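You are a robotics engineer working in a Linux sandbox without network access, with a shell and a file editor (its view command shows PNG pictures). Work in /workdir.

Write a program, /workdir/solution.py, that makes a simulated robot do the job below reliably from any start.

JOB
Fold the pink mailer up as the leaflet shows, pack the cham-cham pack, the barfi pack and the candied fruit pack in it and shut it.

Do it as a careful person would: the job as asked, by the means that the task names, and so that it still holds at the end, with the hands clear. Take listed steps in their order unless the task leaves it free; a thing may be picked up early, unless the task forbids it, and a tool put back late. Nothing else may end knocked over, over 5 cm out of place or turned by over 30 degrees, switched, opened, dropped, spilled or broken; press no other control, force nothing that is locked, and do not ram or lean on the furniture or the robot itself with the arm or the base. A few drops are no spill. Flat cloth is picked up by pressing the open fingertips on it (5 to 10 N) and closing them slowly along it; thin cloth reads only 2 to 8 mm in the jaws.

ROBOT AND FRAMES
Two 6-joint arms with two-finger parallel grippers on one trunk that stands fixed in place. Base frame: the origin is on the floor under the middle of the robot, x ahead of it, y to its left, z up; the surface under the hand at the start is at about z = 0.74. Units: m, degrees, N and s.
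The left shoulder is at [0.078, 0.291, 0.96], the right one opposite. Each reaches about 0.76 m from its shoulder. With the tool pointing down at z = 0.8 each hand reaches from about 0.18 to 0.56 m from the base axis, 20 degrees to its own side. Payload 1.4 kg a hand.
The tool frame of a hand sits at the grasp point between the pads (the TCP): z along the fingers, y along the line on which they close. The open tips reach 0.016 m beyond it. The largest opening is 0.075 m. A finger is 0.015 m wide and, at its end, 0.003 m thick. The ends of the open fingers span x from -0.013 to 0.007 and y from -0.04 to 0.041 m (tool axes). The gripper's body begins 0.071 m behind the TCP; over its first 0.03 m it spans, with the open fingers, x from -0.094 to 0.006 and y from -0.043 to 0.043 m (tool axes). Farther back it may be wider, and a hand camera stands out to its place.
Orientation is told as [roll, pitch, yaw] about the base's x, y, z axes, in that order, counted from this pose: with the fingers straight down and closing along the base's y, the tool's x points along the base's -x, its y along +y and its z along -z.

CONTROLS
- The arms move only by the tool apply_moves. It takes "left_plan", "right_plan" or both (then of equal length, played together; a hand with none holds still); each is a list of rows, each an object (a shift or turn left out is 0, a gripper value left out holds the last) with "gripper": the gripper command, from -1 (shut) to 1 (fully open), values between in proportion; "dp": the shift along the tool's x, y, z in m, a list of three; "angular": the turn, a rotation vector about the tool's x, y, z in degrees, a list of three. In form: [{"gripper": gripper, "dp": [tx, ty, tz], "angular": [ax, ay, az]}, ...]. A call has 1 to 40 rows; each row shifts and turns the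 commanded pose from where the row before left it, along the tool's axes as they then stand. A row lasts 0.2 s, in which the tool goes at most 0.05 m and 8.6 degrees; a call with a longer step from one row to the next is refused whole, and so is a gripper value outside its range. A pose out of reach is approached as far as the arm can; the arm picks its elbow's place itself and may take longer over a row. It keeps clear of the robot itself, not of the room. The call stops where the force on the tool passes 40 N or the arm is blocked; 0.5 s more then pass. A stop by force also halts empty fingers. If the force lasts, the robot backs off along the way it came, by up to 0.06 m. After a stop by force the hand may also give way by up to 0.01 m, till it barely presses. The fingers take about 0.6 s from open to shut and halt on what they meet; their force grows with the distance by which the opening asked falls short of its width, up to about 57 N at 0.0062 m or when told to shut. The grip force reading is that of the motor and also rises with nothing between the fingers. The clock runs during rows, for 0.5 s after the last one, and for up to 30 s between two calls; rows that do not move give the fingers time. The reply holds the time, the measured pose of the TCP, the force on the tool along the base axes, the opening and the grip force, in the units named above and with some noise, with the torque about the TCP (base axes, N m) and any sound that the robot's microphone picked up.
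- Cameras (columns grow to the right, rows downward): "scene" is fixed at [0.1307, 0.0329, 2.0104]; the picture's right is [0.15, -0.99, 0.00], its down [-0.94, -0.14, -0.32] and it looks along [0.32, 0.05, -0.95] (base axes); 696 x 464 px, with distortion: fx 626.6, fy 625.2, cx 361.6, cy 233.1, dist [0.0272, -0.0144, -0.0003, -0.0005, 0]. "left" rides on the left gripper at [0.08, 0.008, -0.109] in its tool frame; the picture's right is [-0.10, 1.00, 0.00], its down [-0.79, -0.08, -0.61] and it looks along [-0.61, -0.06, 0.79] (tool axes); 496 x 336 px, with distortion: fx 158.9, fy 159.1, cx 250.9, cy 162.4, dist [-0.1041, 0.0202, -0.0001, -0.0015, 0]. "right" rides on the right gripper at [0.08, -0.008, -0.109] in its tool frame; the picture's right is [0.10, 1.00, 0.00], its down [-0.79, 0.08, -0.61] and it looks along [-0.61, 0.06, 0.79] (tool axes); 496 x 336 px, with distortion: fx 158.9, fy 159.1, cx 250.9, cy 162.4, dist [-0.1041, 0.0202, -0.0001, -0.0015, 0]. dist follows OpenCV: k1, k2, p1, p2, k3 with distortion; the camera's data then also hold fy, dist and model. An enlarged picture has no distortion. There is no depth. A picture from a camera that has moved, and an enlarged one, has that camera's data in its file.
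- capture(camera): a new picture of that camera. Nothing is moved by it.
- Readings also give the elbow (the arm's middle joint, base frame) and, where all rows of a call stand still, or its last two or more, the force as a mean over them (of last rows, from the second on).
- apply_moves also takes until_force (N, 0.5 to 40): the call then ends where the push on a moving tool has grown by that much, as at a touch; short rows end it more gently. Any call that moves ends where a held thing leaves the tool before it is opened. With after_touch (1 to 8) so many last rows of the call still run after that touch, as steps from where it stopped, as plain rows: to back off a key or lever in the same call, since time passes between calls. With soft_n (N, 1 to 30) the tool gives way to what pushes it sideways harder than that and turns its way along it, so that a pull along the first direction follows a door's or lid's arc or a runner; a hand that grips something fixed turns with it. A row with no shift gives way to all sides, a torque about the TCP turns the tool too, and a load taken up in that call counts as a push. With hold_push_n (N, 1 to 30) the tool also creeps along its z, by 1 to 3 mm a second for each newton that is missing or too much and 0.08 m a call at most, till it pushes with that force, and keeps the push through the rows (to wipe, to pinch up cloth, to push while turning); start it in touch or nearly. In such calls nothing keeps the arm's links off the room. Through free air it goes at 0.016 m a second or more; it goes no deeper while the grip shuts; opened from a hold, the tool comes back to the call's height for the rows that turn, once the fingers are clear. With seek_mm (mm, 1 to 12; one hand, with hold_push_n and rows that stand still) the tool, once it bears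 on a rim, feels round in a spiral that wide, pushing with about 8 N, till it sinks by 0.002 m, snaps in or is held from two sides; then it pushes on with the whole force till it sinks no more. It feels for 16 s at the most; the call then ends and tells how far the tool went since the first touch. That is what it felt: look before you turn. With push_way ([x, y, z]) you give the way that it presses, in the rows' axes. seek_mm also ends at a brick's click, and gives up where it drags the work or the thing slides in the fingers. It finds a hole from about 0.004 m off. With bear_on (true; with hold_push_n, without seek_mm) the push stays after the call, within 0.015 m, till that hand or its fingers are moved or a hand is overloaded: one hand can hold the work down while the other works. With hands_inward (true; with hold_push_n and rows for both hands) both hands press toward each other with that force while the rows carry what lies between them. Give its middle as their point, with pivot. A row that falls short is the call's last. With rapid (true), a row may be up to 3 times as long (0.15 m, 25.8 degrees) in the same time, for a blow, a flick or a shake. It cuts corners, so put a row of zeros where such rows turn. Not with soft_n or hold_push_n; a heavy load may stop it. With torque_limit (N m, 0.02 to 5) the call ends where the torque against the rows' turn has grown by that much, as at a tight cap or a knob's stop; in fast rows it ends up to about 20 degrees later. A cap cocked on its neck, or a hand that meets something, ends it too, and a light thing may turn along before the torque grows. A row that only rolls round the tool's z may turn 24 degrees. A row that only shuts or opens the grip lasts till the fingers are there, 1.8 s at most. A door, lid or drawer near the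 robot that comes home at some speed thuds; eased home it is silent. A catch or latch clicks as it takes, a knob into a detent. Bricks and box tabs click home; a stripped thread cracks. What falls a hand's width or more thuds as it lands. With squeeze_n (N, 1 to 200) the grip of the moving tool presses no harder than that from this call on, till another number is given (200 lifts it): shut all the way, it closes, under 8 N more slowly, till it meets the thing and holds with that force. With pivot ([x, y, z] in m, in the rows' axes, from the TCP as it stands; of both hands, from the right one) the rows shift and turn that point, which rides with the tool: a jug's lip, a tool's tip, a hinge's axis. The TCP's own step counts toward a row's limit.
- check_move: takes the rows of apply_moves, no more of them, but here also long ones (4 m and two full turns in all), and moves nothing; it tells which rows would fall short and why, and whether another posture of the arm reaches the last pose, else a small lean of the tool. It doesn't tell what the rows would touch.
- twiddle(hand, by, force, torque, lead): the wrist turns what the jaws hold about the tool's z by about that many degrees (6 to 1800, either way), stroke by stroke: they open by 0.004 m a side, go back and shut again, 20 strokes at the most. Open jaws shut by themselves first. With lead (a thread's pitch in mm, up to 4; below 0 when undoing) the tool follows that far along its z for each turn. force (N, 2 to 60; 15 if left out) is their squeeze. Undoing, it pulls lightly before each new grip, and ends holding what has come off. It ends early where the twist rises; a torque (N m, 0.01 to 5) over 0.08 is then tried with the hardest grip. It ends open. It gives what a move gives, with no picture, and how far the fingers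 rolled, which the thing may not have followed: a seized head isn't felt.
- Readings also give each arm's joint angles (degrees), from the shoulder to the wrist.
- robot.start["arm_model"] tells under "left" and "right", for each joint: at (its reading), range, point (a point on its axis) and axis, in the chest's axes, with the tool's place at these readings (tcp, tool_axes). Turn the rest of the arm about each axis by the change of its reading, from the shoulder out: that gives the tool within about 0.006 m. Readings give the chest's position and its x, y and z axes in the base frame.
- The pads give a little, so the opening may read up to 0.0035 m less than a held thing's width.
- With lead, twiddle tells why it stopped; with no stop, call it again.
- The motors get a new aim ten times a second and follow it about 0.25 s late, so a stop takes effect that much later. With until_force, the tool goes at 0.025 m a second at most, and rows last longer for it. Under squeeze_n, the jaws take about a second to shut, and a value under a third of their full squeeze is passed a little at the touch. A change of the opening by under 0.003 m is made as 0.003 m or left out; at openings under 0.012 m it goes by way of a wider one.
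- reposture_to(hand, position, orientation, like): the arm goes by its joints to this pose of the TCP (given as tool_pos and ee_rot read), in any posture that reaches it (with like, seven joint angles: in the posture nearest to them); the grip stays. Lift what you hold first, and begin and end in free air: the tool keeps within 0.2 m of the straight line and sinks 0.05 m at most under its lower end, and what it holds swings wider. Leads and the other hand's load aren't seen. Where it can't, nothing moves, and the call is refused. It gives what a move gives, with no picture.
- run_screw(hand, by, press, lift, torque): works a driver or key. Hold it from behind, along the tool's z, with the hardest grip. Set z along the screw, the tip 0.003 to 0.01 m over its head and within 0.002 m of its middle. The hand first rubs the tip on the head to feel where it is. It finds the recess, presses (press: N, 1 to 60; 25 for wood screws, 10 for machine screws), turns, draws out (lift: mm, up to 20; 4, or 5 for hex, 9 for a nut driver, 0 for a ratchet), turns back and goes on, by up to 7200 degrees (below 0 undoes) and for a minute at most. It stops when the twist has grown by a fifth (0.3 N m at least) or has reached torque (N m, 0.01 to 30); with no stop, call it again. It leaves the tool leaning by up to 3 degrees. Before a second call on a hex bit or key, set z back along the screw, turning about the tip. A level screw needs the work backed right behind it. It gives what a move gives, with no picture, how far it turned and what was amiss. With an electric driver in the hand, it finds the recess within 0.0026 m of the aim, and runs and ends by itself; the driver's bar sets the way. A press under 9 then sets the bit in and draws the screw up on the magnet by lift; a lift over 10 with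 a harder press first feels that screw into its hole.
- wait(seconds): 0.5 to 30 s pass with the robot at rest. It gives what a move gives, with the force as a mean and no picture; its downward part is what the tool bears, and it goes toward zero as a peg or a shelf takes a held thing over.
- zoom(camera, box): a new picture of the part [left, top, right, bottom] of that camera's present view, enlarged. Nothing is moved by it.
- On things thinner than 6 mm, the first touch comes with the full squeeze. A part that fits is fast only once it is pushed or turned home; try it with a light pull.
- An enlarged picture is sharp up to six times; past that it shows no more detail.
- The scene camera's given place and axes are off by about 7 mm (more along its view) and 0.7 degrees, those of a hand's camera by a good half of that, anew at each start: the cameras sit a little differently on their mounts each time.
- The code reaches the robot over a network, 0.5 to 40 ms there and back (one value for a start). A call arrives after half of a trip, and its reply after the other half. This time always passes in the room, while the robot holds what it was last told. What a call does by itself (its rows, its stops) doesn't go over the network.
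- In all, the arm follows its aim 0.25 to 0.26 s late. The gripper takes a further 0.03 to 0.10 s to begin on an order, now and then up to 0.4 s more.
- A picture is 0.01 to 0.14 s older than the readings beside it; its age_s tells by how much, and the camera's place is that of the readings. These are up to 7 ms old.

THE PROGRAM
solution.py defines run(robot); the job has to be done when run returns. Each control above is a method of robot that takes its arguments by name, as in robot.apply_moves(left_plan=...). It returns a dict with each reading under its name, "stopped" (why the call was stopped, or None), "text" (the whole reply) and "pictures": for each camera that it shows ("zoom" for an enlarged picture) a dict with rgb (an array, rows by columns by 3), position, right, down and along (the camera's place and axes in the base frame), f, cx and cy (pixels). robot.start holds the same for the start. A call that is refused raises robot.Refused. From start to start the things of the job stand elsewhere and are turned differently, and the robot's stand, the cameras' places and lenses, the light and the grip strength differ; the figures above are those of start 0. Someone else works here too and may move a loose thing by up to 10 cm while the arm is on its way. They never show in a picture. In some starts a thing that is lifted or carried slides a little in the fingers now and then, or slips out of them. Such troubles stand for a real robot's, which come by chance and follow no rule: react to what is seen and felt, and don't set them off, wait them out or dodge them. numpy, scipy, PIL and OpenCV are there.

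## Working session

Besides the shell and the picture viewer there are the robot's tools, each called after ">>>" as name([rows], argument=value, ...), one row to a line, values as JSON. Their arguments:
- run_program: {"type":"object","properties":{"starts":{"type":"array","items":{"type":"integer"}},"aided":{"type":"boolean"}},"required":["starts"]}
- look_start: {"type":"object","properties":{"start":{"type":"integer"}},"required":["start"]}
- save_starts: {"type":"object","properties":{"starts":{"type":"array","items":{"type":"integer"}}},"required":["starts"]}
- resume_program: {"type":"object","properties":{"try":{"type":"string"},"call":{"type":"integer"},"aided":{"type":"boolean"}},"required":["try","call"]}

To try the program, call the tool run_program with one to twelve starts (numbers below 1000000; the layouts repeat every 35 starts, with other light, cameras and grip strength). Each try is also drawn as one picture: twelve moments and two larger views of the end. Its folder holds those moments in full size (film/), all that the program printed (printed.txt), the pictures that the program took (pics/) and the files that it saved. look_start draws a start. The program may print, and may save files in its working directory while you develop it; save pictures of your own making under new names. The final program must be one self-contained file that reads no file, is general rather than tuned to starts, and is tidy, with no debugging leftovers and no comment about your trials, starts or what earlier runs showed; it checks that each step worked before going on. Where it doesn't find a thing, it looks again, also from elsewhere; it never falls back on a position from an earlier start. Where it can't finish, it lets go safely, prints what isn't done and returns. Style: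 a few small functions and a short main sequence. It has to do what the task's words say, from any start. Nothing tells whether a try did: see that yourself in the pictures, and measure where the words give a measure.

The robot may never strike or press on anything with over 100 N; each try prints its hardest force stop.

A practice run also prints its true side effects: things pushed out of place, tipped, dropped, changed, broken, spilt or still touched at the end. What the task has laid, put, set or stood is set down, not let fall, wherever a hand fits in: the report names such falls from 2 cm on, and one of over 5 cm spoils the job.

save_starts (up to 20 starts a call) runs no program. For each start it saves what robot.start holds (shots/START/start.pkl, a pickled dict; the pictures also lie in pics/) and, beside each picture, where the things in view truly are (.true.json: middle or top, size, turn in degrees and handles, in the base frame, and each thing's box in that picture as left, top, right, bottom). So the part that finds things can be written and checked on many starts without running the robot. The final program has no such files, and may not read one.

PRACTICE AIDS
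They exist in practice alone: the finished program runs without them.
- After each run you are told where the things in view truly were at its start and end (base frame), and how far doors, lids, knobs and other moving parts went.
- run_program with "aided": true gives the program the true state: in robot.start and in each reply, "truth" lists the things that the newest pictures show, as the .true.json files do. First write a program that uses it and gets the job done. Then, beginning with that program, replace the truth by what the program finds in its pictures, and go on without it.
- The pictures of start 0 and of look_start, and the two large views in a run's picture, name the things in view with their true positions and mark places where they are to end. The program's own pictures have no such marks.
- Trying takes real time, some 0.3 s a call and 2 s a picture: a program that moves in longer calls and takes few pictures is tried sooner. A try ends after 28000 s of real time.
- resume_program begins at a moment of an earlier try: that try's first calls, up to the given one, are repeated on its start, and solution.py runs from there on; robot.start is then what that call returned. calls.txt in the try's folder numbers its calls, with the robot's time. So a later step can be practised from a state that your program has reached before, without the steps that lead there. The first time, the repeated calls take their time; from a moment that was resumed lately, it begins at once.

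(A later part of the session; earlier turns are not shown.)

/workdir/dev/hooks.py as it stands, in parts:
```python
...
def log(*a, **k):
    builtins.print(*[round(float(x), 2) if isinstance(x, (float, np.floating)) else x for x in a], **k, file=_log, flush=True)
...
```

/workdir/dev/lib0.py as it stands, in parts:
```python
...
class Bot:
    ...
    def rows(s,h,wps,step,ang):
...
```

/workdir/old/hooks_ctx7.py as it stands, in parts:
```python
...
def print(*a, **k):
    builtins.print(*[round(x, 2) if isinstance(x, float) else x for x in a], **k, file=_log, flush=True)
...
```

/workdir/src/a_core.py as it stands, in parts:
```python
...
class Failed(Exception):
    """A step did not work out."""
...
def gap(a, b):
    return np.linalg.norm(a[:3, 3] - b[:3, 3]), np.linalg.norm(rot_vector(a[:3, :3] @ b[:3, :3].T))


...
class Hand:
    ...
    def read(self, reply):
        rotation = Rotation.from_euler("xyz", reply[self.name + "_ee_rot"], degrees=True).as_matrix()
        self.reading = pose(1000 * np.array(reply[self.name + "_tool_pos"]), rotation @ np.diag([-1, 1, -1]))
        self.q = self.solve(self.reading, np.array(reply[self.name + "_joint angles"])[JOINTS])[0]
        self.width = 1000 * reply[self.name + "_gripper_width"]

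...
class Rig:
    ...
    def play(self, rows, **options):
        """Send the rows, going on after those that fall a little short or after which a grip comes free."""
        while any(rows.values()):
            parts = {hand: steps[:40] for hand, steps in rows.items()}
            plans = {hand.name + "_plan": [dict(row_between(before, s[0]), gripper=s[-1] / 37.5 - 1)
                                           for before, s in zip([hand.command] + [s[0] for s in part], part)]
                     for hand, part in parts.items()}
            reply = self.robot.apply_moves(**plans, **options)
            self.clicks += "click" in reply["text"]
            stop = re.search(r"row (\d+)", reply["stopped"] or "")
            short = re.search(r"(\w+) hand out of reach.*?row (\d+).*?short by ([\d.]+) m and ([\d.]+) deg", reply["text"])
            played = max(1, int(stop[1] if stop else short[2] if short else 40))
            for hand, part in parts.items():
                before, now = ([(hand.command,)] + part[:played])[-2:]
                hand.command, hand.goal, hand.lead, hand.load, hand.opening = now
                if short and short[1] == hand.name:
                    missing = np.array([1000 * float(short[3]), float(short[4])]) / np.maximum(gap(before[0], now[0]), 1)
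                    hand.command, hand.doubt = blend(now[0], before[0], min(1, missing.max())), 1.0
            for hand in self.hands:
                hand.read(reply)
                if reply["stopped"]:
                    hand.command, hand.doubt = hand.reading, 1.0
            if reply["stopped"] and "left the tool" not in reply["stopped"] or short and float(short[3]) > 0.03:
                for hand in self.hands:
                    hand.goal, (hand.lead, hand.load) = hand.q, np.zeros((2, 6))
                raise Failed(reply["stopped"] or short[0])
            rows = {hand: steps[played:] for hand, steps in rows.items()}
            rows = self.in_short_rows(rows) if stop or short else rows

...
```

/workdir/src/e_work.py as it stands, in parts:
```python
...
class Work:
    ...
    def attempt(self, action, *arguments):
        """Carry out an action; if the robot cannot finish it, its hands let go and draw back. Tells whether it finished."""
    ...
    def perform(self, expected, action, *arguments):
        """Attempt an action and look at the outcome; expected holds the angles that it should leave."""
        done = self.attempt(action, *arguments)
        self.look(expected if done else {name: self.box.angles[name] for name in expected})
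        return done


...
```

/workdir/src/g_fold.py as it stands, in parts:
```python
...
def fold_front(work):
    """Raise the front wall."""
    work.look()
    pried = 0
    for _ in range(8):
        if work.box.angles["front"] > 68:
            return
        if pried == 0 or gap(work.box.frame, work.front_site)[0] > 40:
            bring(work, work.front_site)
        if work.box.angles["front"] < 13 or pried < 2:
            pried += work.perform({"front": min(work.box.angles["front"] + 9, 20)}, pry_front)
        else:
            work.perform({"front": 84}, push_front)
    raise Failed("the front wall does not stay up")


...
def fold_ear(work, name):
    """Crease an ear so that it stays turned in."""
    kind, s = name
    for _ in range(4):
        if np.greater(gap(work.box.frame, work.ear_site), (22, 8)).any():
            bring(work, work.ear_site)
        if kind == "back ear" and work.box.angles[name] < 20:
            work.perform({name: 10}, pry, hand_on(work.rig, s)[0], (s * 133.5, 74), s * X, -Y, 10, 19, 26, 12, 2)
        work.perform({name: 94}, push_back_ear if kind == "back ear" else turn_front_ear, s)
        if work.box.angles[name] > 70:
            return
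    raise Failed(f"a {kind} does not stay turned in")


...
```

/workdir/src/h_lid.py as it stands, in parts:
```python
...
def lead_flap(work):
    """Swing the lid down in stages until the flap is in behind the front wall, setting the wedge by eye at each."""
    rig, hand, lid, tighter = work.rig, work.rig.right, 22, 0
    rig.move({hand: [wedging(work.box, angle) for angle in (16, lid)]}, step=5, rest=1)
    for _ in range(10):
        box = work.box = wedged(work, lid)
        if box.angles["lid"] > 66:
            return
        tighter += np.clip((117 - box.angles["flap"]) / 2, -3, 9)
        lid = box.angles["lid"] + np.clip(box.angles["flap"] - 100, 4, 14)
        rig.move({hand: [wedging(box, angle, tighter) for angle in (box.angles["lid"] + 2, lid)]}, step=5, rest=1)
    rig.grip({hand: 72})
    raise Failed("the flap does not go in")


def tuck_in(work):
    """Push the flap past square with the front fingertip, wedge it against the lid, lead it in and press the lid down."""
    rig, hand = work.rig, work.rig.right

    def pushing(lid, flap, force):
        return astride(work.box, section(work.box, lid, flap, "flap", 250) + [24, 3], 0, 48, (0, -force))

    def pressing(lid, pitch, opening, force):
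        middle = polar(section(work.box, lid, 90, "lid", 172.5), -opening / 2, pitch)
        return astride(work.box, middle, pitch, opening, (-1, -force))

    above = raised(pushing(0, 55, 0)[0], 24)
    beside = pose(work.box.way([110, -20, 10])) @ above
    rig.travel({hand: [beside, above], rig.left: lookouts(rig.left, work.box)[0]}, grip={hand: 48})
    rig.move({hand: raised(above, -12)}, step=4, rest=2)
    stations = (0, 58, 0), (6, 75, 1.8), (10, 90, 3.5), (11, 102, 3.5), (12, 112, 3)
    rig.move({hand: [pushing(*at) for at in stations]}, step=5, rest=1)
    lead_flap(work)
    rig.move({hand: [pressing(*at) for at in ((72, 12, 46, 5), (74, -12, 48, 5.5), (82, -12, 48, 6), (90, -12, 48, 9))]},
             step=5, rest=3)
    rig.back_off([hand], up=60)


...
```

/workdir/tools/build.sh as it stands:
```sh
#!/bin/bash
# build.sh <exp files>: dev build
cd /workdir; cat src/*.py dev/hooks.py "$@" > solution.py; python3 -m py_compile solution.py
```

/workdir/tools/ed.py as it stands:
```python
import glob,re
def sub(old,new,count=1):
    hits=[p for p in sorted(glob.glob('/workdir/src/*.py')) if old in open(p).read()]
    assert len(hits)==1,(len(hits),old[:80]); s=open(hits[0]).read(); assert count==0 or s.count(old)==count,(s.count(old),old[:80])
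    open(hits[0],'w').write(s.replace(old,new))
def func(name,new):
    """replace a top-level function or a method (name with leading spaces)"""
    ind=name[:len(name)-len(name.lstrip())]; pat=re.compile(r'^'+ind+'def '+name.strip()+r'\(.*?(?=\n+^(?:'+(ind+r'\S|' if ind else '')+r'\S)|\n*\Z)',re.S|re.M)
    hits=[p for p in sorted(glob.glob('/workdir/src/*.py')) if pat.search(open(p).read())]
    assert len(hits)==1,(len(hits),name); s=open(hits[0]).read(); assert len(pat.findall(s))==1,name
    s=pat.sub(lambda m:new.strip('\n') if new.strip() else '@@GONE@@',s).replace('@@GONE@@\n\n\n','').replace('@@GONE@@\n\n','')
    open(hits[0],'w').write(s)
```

```bash
cd /workdir; cat > /tmp/e3.py <<'EOF'
exec(open('/workdir/tools/ed.py').read())
sub('''        while any(rows.values()):
''','''        hitches = 0
        while any(rows.values()):
''')
sub('''            if reply["stopped"] and "left the tool" not in reply["stopped"] or short and float(short[3]) > 0.03:
''','''            hitches += bool(stop or short)
            if reply["stopped"] and "left the tool" not in reply["stopped"] or short and float(short[3]) > 0.03 or hitches > 25:
''')
sub('''                raise Failed(reply["stopped"] or short[0])
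''','''                raise Failed(reply["stopped"] or short[0])
''')
sub('''    rig, hand, lid, tighter = work.rig, work.rig.right, 22, 0
''','''    rig, hand, site, lid, tighter = work.rig, work.rig.right, work.box.frame, 22, 0
''')
sub('''            return
        tighter += np.clip(''','''            return
        if box.angles["lid"] < 14 or gap(box.frame, site)[0] > (30 if box.angles["lid"] < 25 else 80):
            break
        tighter += np.clip(''')
sub('''def tuck_in(work):
    """Push the flap past square with the front fingertip, wedge it against the lid, lead it in and press the lid down."""
''','''def tuck_in(work, nearer):
    """Push the flap past square with the front fingertip, wedge it against the lid, lead it in and press the lid down.

    The push ends nearer to the robot by so many mm, which tips the lid farther.
    """
''')
sub('''"flap", 250) + [24, 3], 0, 48''','''"flap", 250) + [24 - nearer * lid / 12, 3], 0, 48''')
sub('''    for _ in range(4):
        if 25 < work.box.angles["lid"] < 66:
            break
        work.attempt(tuck_in if work.box.angles["lid"] < 66 else press_lid)
''','''    for nearer in (0, 7, 11, 3):
        if 25 < work.box.angles["lid"] < 66:
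            break
        work.attempt(*((tuck_in, nearer) if work.box.angles["lid"] < 66 else (press_lid,)))
''')
sub('''    for _ in range(8):
        if work.box.angles["front"] > 68:''','''    for _ in range(10):
        if work.box.angles["front"] > 68:''')
sub('''        if work.box.angles["front"] < 13 or pried < 2:
''','''        if pried < (4 if work.box.angles["front"] < 13 else 2):
''')
sub('''            work.perform({"front": 84}, push_front)
''','''            work.perform({"front": 84}, push_front)
            pried = min(pried, 3)
''')
EOF
python3 /tmp/e3.py; sed -n '/^def push_over/,/^def /p' src/g_fold.py; sed -n '/^def push_back_ear/,/^def turn_front/p' src/g_fold.py | head -14; sed -n '/^def fold_ears/,/^def /p' src/g_fold.py; sed -n 84,92p src/d_calib.py
cat > dev/x.py <<'EOF'
RESUME, UNTIL = ('100_start162', 'shut_lid'), None
EOF
tools/build.sh dev/x.py; python3 - <<'EOF'
import glob,re
worst=[]
for f in glob.glob('/workdir/runs/09[2-9]_*/log.txt')+glob.glob('/workdir/runs/100_*/log.txt'):
    if '162' in f: continue
    n=m=0
    for l in open(f):
        if 'out of reach' in l: n+=1; m=max(m,n)
        elif l.startswith('#'): n=0
    worst.append(m)
print('most shortfalls in one move',sorted(worst)[-5:])
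EOF
```

```text
def push_over(work, s, name, edge, stance, holder, weight, push, step):
    """While one hand holds the card down, a fingertip goes under a lifted panel and lays it far over till it is creased."""
    rig, box = work.rig, work.box
    hand, other = hand_on(rig, s)
    outward = np.cross(Z, PANELS[name][2])

    def on_panel(point, angle):
        return by_pad(stance(np.r_[point[:2], max(point[2], 1.75)], angle), box.way(outward), 26)

    def swing(angles, push=0.0, seat=0.0):
        path = []
        for angle in angles:
            bent = box.bent({name: angle})
            force = bent.way(push * Z - seat * np.clip((60 - angle) / 30, 0, 1) * outward, name)
            path.append((on_panel(bent.local([*edge, 0] - 10 * outward, name), angle), force))
        return {hand: path, other: [(holder, -weight * Z - force * [1, 1, 0]) for _, force in path]}

    rim, angle = box.local([*edge, 0], name), box.angles[name]
    outside, under = (on_panel(rim + reach * outward - 12 * Z, angle) for reach in (10, -6))
    rig.travel({hand: [over(outside), raised(outside, 35)], other: [over(holder), raised(holder, 25)]}, grip={hand: 26, other: 0})
    rig.move({other: [holder, (holder, -weight * Z)]}, step=8)
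    rig.move({hand: [outside, (under, box.way(-2.2 * outward))]}, step=8)
    rig.move(swing(np.linspace(angle + 4, 157, 12), push, 2), step=step)
    rig.robot.wait(seconds=8)
    rig.move(swing([140, 120, 100, 81]), step=12)
    rig.back_off(rig.hands, up=85)


def pry_front(work):
def push_back_ear(work, s):
    frame = work.box.frame
    push_over(work, s, ("back ear", s), (s * 133.5, 74), lambda point, a: lean(frame, point, s, np.clip(60 - a / 2, 12, 36), 5),
              lowest(lean(frame, [-s * 35, 80, CARD], -s, 22, 5)), weight=10, push=1.5, step=8)


def turn_front_ear(work, s):
def fold_ears(work):
    """Crease all four ears."""
    work.box = work.box.bent({("front ear", 1): 8, ("front ear", -1): 8})
    for name in (("back ear", 1), ("back ear", -1), ("front ear", 1), ("front ear", -1)):
        fold_ear(work, name)


def on_back_ear(box, s, angle, pitch, along, out):
            (60, 170, 140, 45, 5, 10), (0, 130, 100, 20, 12, 35)]:
        s = hand.side
        position = [np.clip(centre[0] + forward, 300, 500), np.clip(centre[1], -80, 80) + s * sideways, TABLE + height]
        target = pose(position, rot(-s * roll * X) @ rot(pitch * Y) @ rot(-s * yaw * Z) @ aim(Z, -Z, -X)[:3, :3])
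        while hand.joints_for(target, hand.goal)[1] > 1 or hand.joints_for(target, hand.goal)[0][2] < 25:
            target = blend(target, ready(hand), 0.15)
        result.append(target)
    return result

most shortfalls in one move [0, 0, 0, 4, 9]
```

>>> resume_program(try="100_start162", call=320, aided=true)

```text
start 162: the program ran to its end; ended at 741 s after 20 calls; force stops 0; side effects: none; picture: runs/101_start162/film.png
truly, at the start (base frame, m): pink mailer middle [0.406, -0.029, 0.741], turned -66.0 degrees; cham-cham pack middle [0.472, -0.318, 0.752], turned -83.0 degrees; pink mailer inside top [0.409, -0.028, 0.743], turned -66.0 degrees; barfi pack middle [0.42, 0.261, 0.75], turned -99.0 degrees; candied fruit pack middle [0.394, -0.246, 0.75], turned 13.0 degrees; pink mailer left front ear middle [0.29, 0.037, 0.741], turned to -0.0 degrees (shut 90.0, open 0.0); pink mailer right front ear middle [0.376, -0.159, 0.741], turned to -0.0 degrees (shut 90.0, open 0.0); pink mailer left wall top middle [0.346, 0.108, 0.741], turned to -0.0 degrees (shut 90.0, open 0.0); pink mailer left outer wall middle [0.359, 0.078, 0.741], turned to -0.0 degrees (shut 90.0, open 0.0); pink mailer left inner wall middle [0.333, 0.137, 0.741], turned to -0.0 degrees (shut 90.0, open 0.0); pink mailer right outer wall middle [0.453, -0.137, 0.741], turned to -0.0 degrees (shut 90.0, open 0.0); pink mailer right wall top middle [0.466, -0.167, 0.741], turned to -0.0 degrees (shut 90.0, open 0.0); pink mailer front wall middle [0.332, -0.061, 0.741], turned to 0.0 degrees (shut 90.0, open 0.0); pink mailer right inner wall middle [0.478, -0.196, 0.741], turned to -0.0 degrees (shut 90.0, open 0.0); pink mailer left back ear middle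 [0.435, 0.101, 0.741], turned to 0.0 degrees (shut 90.0, open 0.0); steel leg sleeve middle [0.372, -0.427, 0.773], turned -90.0 degrees
truly, at the end (base frame, m): pink mailer right wall top middle [0.432, -0.104, 0.799], turned to 91.7 degrees (shut 90.0, open 0.0); pink mailer left wall top middle [0.441, 0.066, 0.799], turned to 94.5 degrees (shut 90.0, open 0.0); pink mailer right outer wall middle [0.431, -0.107, 0.771], turned to 89.5 degrees (shut 90.0, open 0.0); pink mailer right lid wing middle [0.433, -0.094, 0.776], turned to 93.8 degrees (shut 90.0, open 0.0); pink mailer right inner wall middle [0.432, -0.1, 0.771], turned to 87.5 degrees (shut 90.0, open 0.0); pink mailer left outer wall middle [0.442, 0.069, 0.771], turned to 89.5 degrees (shut 90.0, open 0.0); pink mailer left lid wing middle [0.442, 0.057, 0.776], turned to 92.6 degrees (shut 90.0, open 0.0); pink mailer left inner wall middle [0.441, 0.062, 0.771], turned to 84.7 degrees (shut 90.0, open 0.0); brass pillar sleeve middle [0.424, -0.427, 0.789], turned -90.0 degrees; pink mailer lid middle [0.437, -0.019, 0.797], turned to 91.5 degrees (shut 90.0, open 0.0); steel leg sleeve middle [0.372, -0.427, 0.773], turned -90.0 degrees; pink mailer front wall middle [0.385, -0.016, 0.77], turned to 89.3 degrees (shut 90.0, open 0.0); pink mailer tuck flap middle [0.388, -0.016, 0.769], turned to 88.1 degrees (shut 90.0, open 0.0); pink mailer back wall middle [0.487, -0.022, 0.771], turned to 91.2 degrees (shut 90.0, open 0.0); brass pillar sleeve middle [0.424, -0.482, 0.789], turned -90.0 degrees; steel leg sleeve middle [0.372, -0.482, 0.773], turned -90.0 degrees
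truly, parts that move: pink mailer left front ear turns from 90 (shut) to 0 (open) degrees: -0 at the start, -18.7 to 153.7 on the way, 89.4 at the end; pink mailer right front ear turns from 90 (shut) to 0 (open) degrees: -0 at the start, -18.7 to 155.4 on the way, 89.4 at the end; pink mailer left wall top turns from 90 (shut) to 0 (open) degrees: -0 at the start, -0 to 94.8 on the way, 94.5 at the end; pink mailer left outer wall turns from 90 (shut) to 0 (open) degrees: -0 at the start, -0 to 90.4 on the way, 89.5 at the end; pink mailer left inner wall turns from 90 (shut) to 0 (open) degrees: -0 at the start, -0 to 110.5 on the way, 84.7 at the end; pink mailer right outer wall turns from 90 (shut) to 0 (open) degrees: -0 at the start, -0 to 90.5 on the way, 89.5 at the end; pink mailer right wall top turns from 90 (shut) to 0 (open) degrees: -0 at the start, -0 to 94 on the way, 91.7 at the end; pink mailer front wall turns from 90 (shut) to 0 (open) degrees: 0 at the start, 0 to 143.1 on the way, 89.3 at the end
```

```bash
cd /workdir; cp old/final_099.py solution.py; d=$(ls -d runs/*_start162 | tail -1); echo $d; sed -n '/CHECKPOINT shut_lid/,$p' $d/log.txt | grep -v release: | head -60 | sed -E 's/ rfe[0-9]+ rbe[0-9]+//; s/ ro[0-9]+ rt.*//; s/ cpu.*//' | cut -c1-170
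```

```text
runs/101_start162
CHECKPOINT shut_lid call 320 t 707.3
TRY tuck_in 0
#321 t712 tuck_in:1780 r[9 47 216] e[-1 -1 5] r0 w48.4 l[-219 -50 189] e[0 0 -1] r0 w0.0 | [463 -12 y-89] F90 B90 L1 T54 rw94
#322 t714 tuck_in:1781 r[9 47 201] e[-1 -1 2] r0 w48.4 | [463 -12 y-89] F90 B90 L1 T54 rw94
#323 t718 tuck_in:1783 r[12 16 131] e[2 -9 -7] r3 w48.4 | [463 -12 y-89] F90 B91 L11 T118 rw94
#324 t719 lead_flap:1750 r[12 7 121] e[2 -7 -5] r2 w39.4 | [459 -12 y-89] F90 B91 L21 T129 rw94
LOOK #325 agreed 0.77 [460 -6 y-89] moved [-4.2 -8.  -0.1] err [-6.3  0.5  0.6] L22/21
WEDGED L22 T125 true L21 T129
#326 t722 lead_flap:1759 r[11 2 112] e[3 0 0] r1 w40.5 | [448 -10 y-91] F90 B91 L26 T133 rw94
LOOK #327 agreed 0.79 [450 -3 y-90] moved [-2.5 -9.5 -0.8] err [-7.   1.9  1. ] L31/27
WEDGED L31 T129 true L27 T133
#328 t724 lead_flap:1759 r[10 -5 105] e[4 5 2] r2 w41.2 | [444 -9 y-91] F90 B91 L35 T132 rw94
LOOK #329 agreed 0.84 [446 -3 y-90] moved [-0.7 -4.  -0.6] err [-6.8  1.8  1. ] L36/35
WEDGED L36 T126 true L35 T132
#330 t727 lead_flap:1759 r[9 -11 98] e[4 6 2] r2 w41.4 | [442 -9 y-91] F90 B91 L43 T129 rw94
LOOK #331 agreed 0.93 [445 -2 y-90] moved [-0.5 -1.   0. ] err [-7.4  2.8  1. ] L44/43
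WEDGED L44 T123 true L43 T129
#332 t729 lead_flap:1759 r[10 -21 85] e[4 1 -1] r1 w42.5 | [441 -8 y-91] F90 B91 L58 T122 rw94
LOOK #333 agreed 0.96 [443 -3 y-90] moved [ 0.5 -2.  -0.1] err [-5.9  1.8  0.9] L58/58
WEDGED L58 T117 true L58 T122
#334 t731 lead_flap:1759 r[11 -25 72] e[3 1 0] r1 w46.4 | [441 -7 y-92] F89 B91 L72 T112 rw94
LOOK #335 agreed 0.97 [443 -2 y-92] moved [-1.   0.  -1.1] err [-5.9  1.8  0.2] L72/72
WEDGED L72 T111 true L72 T112
#336 t735 tuck_in:1785 r[11 -29 69] e[5 3 3] r1 w48.8 | [440 -7 y-92] F89 B91 L92 T88 rw94
#337 t737 tuck_in:1787 r[7 -32 125] e[1 1 -1] r0 w49.1 | [441 -7 y-92] F89 B91 L92 T88 rw94
#338 t741 logged:1932 l[-219 -39 192] e[0 1 2] r0 w0.0 r[212 -26 191] e[1 1 1] r1 w0.0 | [441 -7 y-92] F89 B91 L92 T88 rw94
LOOK #340 agreed 0.99 [445 -7 y-91] moved [5.  1.8 0.5] err [-0.9  3.6  0.7] L88/92 T80/88
END 741.1 [441 -7 y-92] F89 B91 L92 T88 rw94
real 50.39
```

```bash
cd /workdir; cat src/*.py > solution.py; python3 -m py_compile solution.py; awk '{ if (length($0)>130) print FILENAME": "FNR": "length($0) }' solution.py; cp solution.py old/final_102.py; cp -r src old/src_102
```

```text
(no output)
```

>>> run_program(starts=[193,197,140,141,142,143,144,145,146,147], aided=false)

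```text
start 193: the program ran to its end; ended at 766 s after 352 calls; force stops 0; side effects: none; picture: runs/102_start193/film.png
truly, at the start (base frame, m): pink mailer middle [0.44, -0.031, 0.741], turned -71.0 degrees; cham-cham pack middle [0.493, -0.274, 0.752], turned -10.0 degrees; pink mailer inside top [0.444, -0.029, 0.743], turned -71.0 degrees; barfi pack middle [0.422, 0.214, 0.75], turned 179.0 degrees; candied fruit pack middle [0.451, -0.352, 0.75], turned 160.0 degrees; pink mailer left front ear middle [0.331, 0.045, 0.741], turned to -0.0 degrees (shut 90.0, open 0.0); pink mailer left wall top middle [0.392, 0.111, 0.741], turned to -0.0 degrees (shut 90.0, open 0.0); pink mailer left inner wall middle [0.382, 0.141, 0.741], turned to -0.0 degrees (shut 90.0, open 0.0); pink mailer left outer wall middle [0.402, 0.081, 0.741], turned to -0.0 degrees (shut 90.0, open 0.0); pink mailer right front ear middle [0.4, -0.158, 0.741], turned to -0.0 degrees (shut 90.0, open 0.0); pink mailer right inner wall middle [0.499, -0.202, 0.741], turned to -0.0 degrees (shut 90.0, open 0.0); pink mailer right wall top middle [0.489, -0.173, 0.741], turned to -0.0 degrees (shut 90.0, open 0.0); pink mailer right outer wall middle [0.478, -0.142, 0.741], turned to -0.0 degrees (shut 90.0, open 0.0); pink mailer front wall middle [0.364, -0.057, 0.741], turned to 0.0 degrees (shut 90.0, open 0.0); pink mailer left back ear middle [0.48, 0.097, 0.741], turned to 0.0 degrees (shut 90.0, open 0.0); brass pillar sleeve middle [0.424, -0.477, 0.789], turned -90.0 degrees
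truly, at the end (base frame, m): pink mailer right wall top middle [0.465, -0.089, 0.799], turned to 91.9 degrees (shut 90.0, open 0.0); pink mailer left wall top middle [0.46, 0.082, 0.799], turned to 94.6 degrees (shut 90.0, open 0.0); pink mailer right outer wall middle [0.465, -0.092, 0.771], turned to 89.5 degrees (shut 90.0, open 0.0); pink mailer right lid wing middle [0.465, -0.079, 0.776], turned to 93.0 degrees (shut 90.0, open 0.0); pink mailer right inner wall middle [0.465, -0.085, 0.771], turned to 87.4 degrees (shut 90.0, open 0.0); pink mailer left outer wall middle [0.46, 0.085, 0.771], turned to 89.5 degrees (shut 90.0, open 0.0); pink mailer left lid wing middle [0.461, 0.073, 0.776], turned to 90.6 degrees (shut 90.0, open 0.0); pink mailer left inner wall middle [0.46, 0.078, 0.771], turned to 84.7 degrees (shut 90.0, open 0.0); pink mailer lid middle [0.463, -0.004, 0.797], turned to 91.3 degrees (shut 90.0, open 0.0); pink mailer front wall middle [0.411, -0.005, 0.77], turned to 89.1 degrees (shut 90.0, open 0.0); pink mailer back wall middle [0.513, -0.002, 0.771], turned to 91.3 degrees (shut 90.0, open 0.0); brass pillar sleeve middle [0.424, -0.477, 0.789], turned -90.0 degrees; steel leg sleeve middle [0.372, -0.477, 0.773], turned -90.0 degrees; brass pillar sleeve middle [0.424, -0.532, 0.789], turned -90.0 degrees; steel leg sleeve middle [0.372, -0.532, 0.773], turned -90.0 degrees; almond pot middle [0.533, 0.545, 0.758], turned -81.0 degrees
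truly, parts that move: pink mailer left front ear turns from 90 (shut) to 0 (open) degrees: -0 at the start, -14.4 to 153.3 on the way, 89.4 at the end; pink mailer left wall top turns from 90 (shut) to 0 (open) degrees: -0 at the start, -0 to 98 on the way, 94.6 at the end; pink mailer left inner wall turns from 90 (shut) to 0 (open) degrees: -0 at the start, -0 to 110.9 on the way, 84.7 at the end; pink mailer left outer wall turns from 90 (shut) to 0 (open) degrees: -0 at the start, -0 to 90.5 on the way, 89.5 at the end; pink mailer right front ear turns from 90 (shut) to 0 (open) degrees: -0 at the start, -14.4 to 153.3 on the way, 89.4 at the end; pink mailer right inner wall turns from 90 (shut) to 0 (open) degrees: -0 at the start, -0 to 111.2 on the way, 87.4 at the end; pink mailer right wall top turns from 90 (shut) to 0 (open) degrees: -0 at the start, -0 to 93.5 on the way, 91.9 at the end; pink mailer right outer wall turns from 90 (shut) to 0 (open) degrees: -0 at the start, -0 to 90.5 on the way, 89.5 at the end

start 197: the program ran to its end; ended at 780 s after 357 calls; force stops 0; side effects: none; picture: runs/102_start197/film.png
truly, at the start (base frame, m): pink mailer middle [0.406, -0.029, 0.741], turned -66.0 degrees; cham-cham pack middle [0.472, -0.318, 0.752], turned -83.0 degrees; pink mailer inside top [0.409, -0.028, 0.743], turned -66.0 degrees; barfi pack middle [0.42, 0.261, 0.75], turned -99.0 degrees; candied fruit pack middle [0.394, -0.246, 0.75], turned 13.0 degrees; pink mailer left front ear middle [0.29, 0.037, 0.741], turned to -0.0 degrees (shut 90.0, open 0.0); pink mailer left wall top middle [0.346, 0.108, 0.741], turned to -0.0 degrees (shut 90.0, open 0.0); pink mailer left outer wall middle [0.359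, 0.078, 0.741], turned to -0.0 degrees (shut 90.0, open 0.0); pink mailer left inner wall middle [0.333, 0.137, 0.741], turned to -0.0 degrees (shut 90.0, open 0.0); pink mailer front wall middle [0.332, -0.061, 0.741], turned to 0.0 degrees (shut 90.0, open 0.0); pink mailer left back ear middle [0.435, 0.101, 0.741], turned to 0.0 degrees (shut 90.0, open 0.0); pink mailer right front ear middle [0.376, -0.159, 0.741], turned to -0.0 degrees (shut 90.0, open 0.0); pink mailer back wall middle [0.48, 0.003, 0.741], turned to -0.0 degrees (shut 90.0, open 0.0); pink mailer right outer wall middle [0.453, -0.137, 0.741], turned to -0.0 degrees (shut 90.0, open 0.0); pink mailer left lid wing middle [0.513, 0.124, 0.741], turned to 0.0 degrees (shut 90.0, open 0.0); pink mailer right wall top middle [0.466, -0.167, 0.741], turned to -0.0 degrees (shut 90.0, open 0.0)
truly, at the end (base frame, m): pink mailer right wall top middle [0.44, -0.108, 0.799], turned to 91.9 degrees (shut 90.0, open 0.0); pink mailer left wall top middle [0.441, 0.063, 0.799], turned to 93.0 degrees (shut 90.0, open 0.0); pink mailer right outer wall middle [0.44, -0.111, 0.771], turned to 89.5 degrees (shut 90.0, open 0.0); pink mailer right lid wing middle [0.441, -0.098, 0.776], turned to 92.6 degrees (shut 90.0, open 0.0); pink mailer right inner wall middle [0.44, -0.104, 0.771], turned to 87.4 degrees (shut 90.0, open 0.0); pink mailer left outer wall middle [0.441, 0.066, 0.771], turned to 89.5 degrees (shut 90.0, open 0.0); pink mailer left lid wing middle [0.442, 0.054, 0.776], turned to 92.2 degrees (shut 90.0, open 0.0); pink mailer left inner wall middle [0.441, 0.059, 0.771], turned to 86.3 degrees (shut 90.0, open 0.0); brass pillar sleeve middle [0.424, -0.427, 0.789], turned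 -90.0 degrees; pink mailer lid middle [0.441, -0.022, 0.797], turned to 91.3 degrees (shut 90.0, open 0.0); steel leg sleeve middle [0.372, -0.427, 0.773], turned -90.0 degrees; pink mailer front wall middle [0.389, -0.022, 0.77], turned to 89.1 degrees (shut 90.0, open 0.0); pink mailer tuck flap middle [0.392, -0.022, 0.769], turned to 88.2 degrees (shut 90.0, open 0.0); pink mailer back wall middle [0.492, -0.023, 0.771], turned to 91.3 degrees (shut 90.0, open 0.0); brass pillar sleeve middle [0.424, -0.482, 0.789], turned -90.0 degrees; steel leg sleeve middle [0.372, -0.482, 0.773], turned -90.0 degrees
truly, parts that move: pink mailer left front ear turns from 90 (shut) to 0 (open) degrees: -0 at the start, -17.2 to 154 on the way, 89.4 at the end; pink mailer left wall top turns from 90 (shut) to 0 (open) degrees: -0 at the start, -0 to 93.2 on the way, 93 at the end; pink mailer left outer wall turns from 90 (shut) to 0 (open) degrees: -0 at the start, -0 to 90.5 on the way, 89.5 at the end; pink mailer left inner wall turns from 90 (shut) to 0 (open) degrees: -0 at the start, -0 to 111 on the way, 86.3 at the end; pink mailer front wall turns from 90 (shut) to 0 (open) degrees: 0 at the start, 0 to 142.5 on the way, 89.1 at the end; pink mailer left back ear turns from 90 (shut) to 0 (open) degrees: 0 at the start, 0 to 163.5 on the way, 89.4 at the end; pink mailer right front ear turns from 90 (shut) to 0 (open) degrees: -0 at the start, -17.2 to 155.4 on the way, 89.4 at the end; pink mailer back wall turns from 90 (shut) to 0 (open) degrees: -0 at the start, -0 to 91.3 on the way, 91.3 at the end

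start 140: the program ran to its end; ended at 815 s after 368 calls; force stops 0; side effects: none; picture: runs/102_start140/film.png
truly, at the start (base frame, m): pink mailer middle [0.466, 0.049, 0.741], turned 37.0 degrees; cham-cham pack middle [0.556, -0.168, 0.752], turned 93.0 degrees; pink mailer inside top [0.464, 0.052, 0.743], turned 37.0 degrees; barfi pack middle [0.458, 0.37, 0.75], turned -36.0 degrees; candied fruit pack middle [0.713, 0.017, 0.75], turned -84.0 degrees; pink mailer lid middle [0.371, 0.177, 0.741], turned to -0.0 degrees (shut 90.0, open 0.0); pink mailer left inner wall middle [0.321, -0.06, 0.741], turned to -0.0 degrees (shut 90.0, open 0.0); pink mailer tuck flap middle [0.326, 0.237, 0.741], turned to -0.0 degrees (shut 90.0, open 0.0); pink mailer left wall top middle [0.346, -0.041, 0.741], turned to -0.0 degrees (shut 90.0, open 0.0); pink mailer left lid wing middle [0.292, 0.118, 0.741], turned to 0.0 degrees (shut 90.0, open 0.0); pink mailer back wall middle [0.418, 0.113, 0.741], turned to -0.0 degrees (shut 90.0, open 0.0); pink mailer left outer wall middle [0.372, -0.021, 0.741], turned to -0.0 degrees (shut 90.0, open 0.0); pink mailer right lid wing middle [0.449, 0.235, 0.741], turned to 0.0 degrees (shut 90.0, open 0.0); pink mailer left front ear middle [0.427, -0.079, 0.741], turned to -0.0 degrees (shut 90.0, open 0.0); pink mailer left back ear middle [0.333, 0.048, 0.741], turned to 0.0 degrees (shut 90.0, open 0.0); pink mailer right back ear middle [0.505, 0.176, 0.741], turned to 0.0 degrees (shut 90.0, open 0.0)
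truly, at the end (base frame, m): pink mailer middle [0.465, -0.008, 0.741], turned -90.0 degrees; brass pillar sleeve middle [0.424, -0.327, 0.789], turned -90.0 degrees; pink mailer right wall top middle [0.465, -0.093, 0.8], turned to 90.5 degrees (shut 90.0, open 0.0); pink mailer left wall top middle [0.465, 0.077, 0.799], turned to 93.4 degrees (shut 90.0, open 0.0); steel leg sleeve middle [0.372, -0.327, 0.773], turned -90.0 degrees; pink mailer right outer wall middle [0.465, -0.097, 0.771], turned to 89.5 degrees (shut 90.0, open 0.0); pink mailer left outer wall middle [0.465, 0.081, 0.771], turned to 89.5 degrees (shut 90.0, open 0.0); pink mailer right lid wing middle [0.466, -0.084, 0.776], turned to 92.2 degrees (shut 90.0, open 0.0); pink mailer right inner wall middle [0.465, -0.089, 0.771], turned to 88.8 degrees (shut 90.0, open 0.0); pink mailer left lid wing middle [0.466, 0.069, 0.776], turned to 91.0 degrees (shut 90.0, open 0.0); pink mailer left inner wall middle [0.465, 0.073, 0.771], turned to 85.9 degrees (shut 90.0, open 0.0); brass pillar sleeve middle [0.424, -0.382, 0.789], turned -90.0 degrees; steel leg sleeve middle [0.372, -0.382, 0.773], turned -90.0 degrees; pink mailer lid middle [0.465, -0.008, 0.797], turned to 91.4 degrees (shut 90.0, open 0.0); brass pillar sleeve middle [0.424, -0.437, 0.789], turned -90.0 degrees; pink mailer front wall middle [0.413, -0.008, 0.77], turned to 89.1 degrees (shut 90.0, open 0.0)
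truly, parts that move: pink mailer lid turns from 90 (shut) to 0 (open) degrees: -0 at the start, -0.9 to 91.4 on the way, 91.4 at the end; pink mailer left inner wall turns from 90 (shut) to 0 (open) degrees: -0 at the start, -0 to 111.5 on the way, 85.9 at the end; pink mailer tuck flap turns from 90 (shut) to 0 (open) degrees: -0 at the start, -0.4 to 123.6 on the way, 88.2 at the end; pink mailer left wall top turns from 90 (shut) to 0 (open) degrees: -0 at the start, -0 to 93.6 on the way, 93.4 at the end; pink mailer left lid wing turns from 90 (shut) to 0 (open) degrees: 0 at the start, 0 to 166.5 on the way, 91 at the end; pink mailer back wall turns from 90 (shut) to 0 (open) degrees: -0 at the start, -0 to 91.3 on the way, 91.3 at the end; pink mailer left outer wall turns from 90 (shut) to 0 (open) degrees: -0 at the start, -0 to 90.5 on the way, 89.5 at the end; pink mailer right lid wing turns from 90 (shut) to 0 (open) degrees: 0 at the start, -0.3 to 167.9 on the way, 92.2 at the end

start 141: the program ran to its end; ended at 814 s after 366 calls; force stops 0; side effects: none; picture: runs/102_start141/film.png
truly, at the start (base frame, m): pink mailer middle [0.416, 0.039, 0.741], turned 130.0 degrees; cham-cham pack middle [0.424, -0.27, 0.752], turned -25.0 degrees; pink mailer inside top [0.412, 0.036, 0.743], turned 130.0 degrees; barfi pack middle [0.391, 0.291, 0.75], turned -166.0 degrees; candied fruit pack middle [0.472, -0.183, 0.75], turned 164.0 degrees; brass pillar sleeve middle [0.324, -0.487, 0.789], turned -90.0 degrees; press spindle middle [0.298, -0.542, 0.786], turned 90.0 degrees; brass pillar sleeve middle [0.324, -0.432, 0.789], turned -90.0 degrees; steel leg sleeve middle [0.272, -0.487, 0.773], turned -90.0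 degrees; pink mailer right outer wall middle [0.34, 0.129, 0.741], turned to -0.0 degrees (shut 90.0, open 0.0); pink mailer right wall top middle [0.319, 0.154, 0.741], turned to -0.0 degrees (shut 90.0, open 0.0); steel leg sleeve middle [0.272, -0.432, 0.773], turned -90.0 degrees; pink mailer right back ear middle [0.286, 0.071, 0.741], turned to 0.0 degrees (shut 90.0, open 0.0); pink mailer right inner wall middle [0.299, 0.178, 0.741], turned to -0.0 degrees (shut 90.0, open 0.0); brass pillar sleeve middle [0.324, -0.377, 0.789], turned -90.0 degrees; steel leg sleeve middle [0.272, -0.377, 0.773], turned -90.0 degrees
truly, at the end (base frame, m): pink mailer right wall top middle [0.46, -0.09, 0.799], turned to 91.9 degrees (shut 90.0, open 0.0); pink mailer left wall top middle [0.459, 0.08, 0.799], turned to 93.2 degrees (shut 90.0, open 0.0); pink mailer left outer wall middle [0.459, 0.083, 0.771], turned to 89.5 degrees (shut 90.0, open 0.0); pink mailer right outer wall middle [0.46, -0.094, 0.771], turned to 89.5 degrees (shut 90.0, open 0.0); pink mailer right lid wing middle [0.461, -0.082, 0.776], turned to 91.4 degrees (shut 90.0, open 0.0); pink mailer left lid wing middle [0.46, 0.071, 0.776], turned to 92.3 degrees (shut 90.0, open 0.0); pink mailer right inner wall middle [0.46, -0.086, 0.771], turned to 87.4 degrees (shut 90.0, open 0.0); pink mailer left inner wall middle [0.459, 0.076, 0.771], turned to 86.1 degrees (shut 90.0, open 0.0); brass pillar sleeve middle [0.324, -0.377, 0.789], turned -90.0 degrees; pink mailer lid middle [0.46, -0.005, 0.797], turned to 91.5 degrees (shut 90.0, open 0.0); steel leg sleeve middle [0.272, -0.377, 0.773], turned -90.0 degrees; pink mailer front wall middle [0.407, -0.005, 0.77], turned to 89.3 degrees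 (shut 90.0, open 0.0); brass pillar sleeve middle [0.324, -0.432, 0.789], turned -90.0 degrees; steel leg sleeve middle [0.272, -0.432, 0.773], turned -90.0 degrees; brass pillar sleeve middle [0.324, -0.487, 0.789], turned -90.0 degrees; peg board middle [0.298, -0.457, 0.754], turned -90.0 degrees
truly, parts that move: pink mailer right outer wall turns from 90 (shut) to 0 (open) degrees: -0 at the start, -0 to 90.5 on the way, 89.5 at the end; pink mailer right wall top turns from 90 (shut) to 0 (open) degrees: -0 at the start, -0 to 93.6 on the way, 91.9 at the end; pink mailer right back ear turns from 90 (shut) to 0 (open) degrees: 0 at the start, 0 to 162.8 on the way, 89.5 at the end; pink mailer right inner wall turns from 90 (shut) to 0 (open) degrees: -0 at the start, -0 to 110.8 on the way, 87.4 at the end; pink mailer left lid wing turns from 90 (shut) to 0 (open) degrees: 0 at the start, 0 to 169 on the way, 92.3 at the end; pink mailer right front ear turns from 90 (shut) to 0 (open) degrees: -0 at the start, -12.9 to 154.4 on the way, 89.4 at the end; pink mailer tuck flap turns from 90 (shut) to 0 (open) degrees: -0 at the start, -0.8 to 124 on the way, 88.1 at the end; pink mailer left back ear turns from 90 (shut) to 0 (open) degrees: 0 at the start, 0 to 162.9 on the way, 89.5 at the end

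start 142: the program ran to its end; ended at 716 s after 326 calls; force stops 0; side effects: none; picture: runs/102_start142/film.png
truly, at the start (base frame, m): pink mailer middle [0.372, 0.053, 0.741], turned -72.0 degrees; cham-cham pack middle [0.293, -0.192, 0.752], turned -70.0 degrees; pink mailer inside top [0.376, 0.054, 0.743], turned -72.0 degrees; barfi pack middle [0.355, 0.402, 0.75], turned -179.0 degrees; candied fruit pack middle [0.56, -0.109, 0.75], turned -150.0 degrees; pink mailer left front ear middle [0.263, 0.13, 0.741], turned to -0.0 degrees (shut 90.0, open 0.0); pink mailer left outer wall middle [0.335, 0.164, 0.741], turned to -0.0 degrees (shut 90.0, open 0.0); pink mailer left wall top middle [0.324, 0.195, 0.741], turned to -0.0 degrees (shut 90.0, open 0.0); pink mailer left inner wall middle [0.314, 0.225, 0.741], turned to -0.0 degrees (shut 90.0, open 0.0); pink mailer right front ear middle [0.331, -0.074, 0.741], turned to -0.0 degrees (shut 90.0, open 0.0); pink mailer front wall middle [0.296, 0.027, 0.741], turned to 0.0 degrees (shut 90.0, open 0.0); pink mailer left back ear middle [0.413, 0.18, 0.741], turned to 0.0 degrees (shut 90.0, open 0.0); pink mailer back wall middle [0.448, 0.078, 0.741], turned to -0.0 degrees (shut 90.0, open 0.0); pink mailer right outer wall middle [0.409, -0.059, 0.741], turned to -0.0 degrees (shut 90.0, open 0.0); pink mailer right wall top middle [0.419, -0.089, 0.741], turned to -0.0 degrees (shut 90.0, open 0.0); pink mailer right inner wall middle [0.429, -0.119, 0.741], turned to -0.0 degrees (shut 90.0, open 0.0)
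truly, at the end (base frame, m): pink mailer middle [0.457, -0.003, 0.741], turned -89.0 degrees; brass pillar sleeve middle [0.374, -0.327, 0.789], turned -90.0 degrees; pink mailer right wall top middle [0.459, -0.088, 0.799], turned to 92.2 degrees (shut 90.0, open 0.0); pink mailer left wall top middle [0.455, 0.082, 0.799], turned to 93.4 degrees (shut 90.0, open 0.0); pink mailer right outer wall middle [0.459, -0.091, 0.771], turned to 89.5 degrees (shut 90.0, open 0.0); steel leg sleeve middle [0.322, -0.327, 0.773], turned -90.0 degrees; pink mailer right lid wing middle [0.459, -0.079, 0.776], turned to 91.8 degrees (shut 90.0, open 0.0); pink mailer right inner wall middle [0.458, -0.084, 0.771], turned to 87.1 degrees (shut 90.0, open 0.0); pink mailer left outer wall middle [0.454, 0.086, 0.771], turned to 89.5 degrees (shut 90.0, open 0.0); pink mailer left lid wing middle [0.456, 0.074, 0.776], turned to 91.2 degrees (shut 90.0, open 0.0); pink mailer left inner wall middle [0.455, 0.078, 0.771], turned to 85.9 degrees (shut 90.0, open 0.0); brass pillar sleeve middle [0.374, -0.382, 0.789], turned -90.0 degrees; steel leg sleeve middle [0.322, -0.382, 0.773], turned -90.0 degrees; pink mailer lid middle [0.457, -0.003, 0.797], turned to 91.3 degrees (shut 90.0, open 0.0); pink mailer front wall middle [0.405, -0.004, 0.77], turned to 89.1 degrees (shut 90.0, open 0.0); pink mailer tuck flap middle [0.408, -0.004, 0.769], turned to 88.2 degrees (shut 90.0, open 0.0)
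truly, parts that move: pink mailer left front ear turns from 90 (shut) to 0 (open) degrees: -0 at the start, -13.9 to 154.8 on the way, 89.4 at the end; pink mailer left outer wall turns from 90 (shut) to 0 (open) degrees: -0 at the start, -0 to 90.5 on the way, 89.5 at the end; pink mailer left wall top turns from 90 (shut) to 0 (open) degrees: -0 at the start, -0 to 98.1 on the way, 93.4 at the end; pink mailer left inner wall turns from 90 (shut) to 0 (open) degrees: -0 at the start, -0 to 110.6 on the way, 85.9 at the end; pink mailer right front ear turns from 90 (shut) to 0 (open) degrees: -0 at the start, -13.9 to 155.8 on the way, 89.4 at the end; pink mailer front wall turns from 90 (shut) to 0 (open) degrees: 0 at the start, 0 to 141.5 on the way, 89.1 at the end; pink mailer left back ear turns from 90 (shut) to 0 (open) degrees: 0 at the start, 0 to 164.8 on the way, 89.4 at the end; pink mailer back wall turns from 90 (shut) to 0 (open) degrees: -0 at the start, -0 to 91.3 on the way, 91.3 at the end

start 143: the program ran to its end; ended at 740 s after 331 calls; force stops 0; side effects: none; picture: runs/102_start143/film.png
truly, at the start (base frame, m): pink mailer middle [0.412, -0.028, 0.741], turned 165.0 degrees; cham-cham pack middle [0.324, -0.349, 0.752], turned -160.0 degrees; pink mailer inside top [0.411, -0.032, 0.743], turned 165.0 degrees; barfi pack middle [0.337, 0.26, 0.75], turned 59.0 degrees; candied fruit pack middle [0.549, -0.364, 0.75], turned 98.0 degrees; pink mailer right wall top middle [0.267, 0.01, 0.741], turned to -0.0 degrees (shut 90.0, open 0.0); pink mailer right inner wall middle [0.237, 0.018, 0.741], turned to -0.0 degrees (shut 90.0, open 0.0); pink mailer right front ear middle [0.328, 0.076, 0.741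], turned to -0.0 degrees (shut 90.0, open 0.0); pink mailer right outer wall middle [0.298, 0.002, 0.741], turned to -0.0 degrees (shut 90.0, open 0.0); pink mailer right back ear middle [0.288, -0.077, 0.741], turned to 0.0 degrees (shut 90.0, open 0.0); pink mailer front wall middle [0.432, 0.05, 0.741], turned to 0.0 degrees (shut 90.0, open 0.0); pink mailer tuck flap middle [0.353, -0.255, 0.741], turned to -0.0 degrees (shut 90.0, open 0.0); pink mailer lid middle [0.372, -0.182, 0.741], turned to -0.0 degrees (shut 90.0, open 0.0); brass pillar sleeve middle [0.374, -0.427, 0.789], turned -90.0 degrees; pink mailer right lid wing middle [0.277, -0.158, 0.741], turned to 0.0 degrees (shut 90.0, open 0.0); pink mailer back wall middle [0.392, -0.106, 0.741], turned to -0.0 degrees (shut 90.0, open 0.0)
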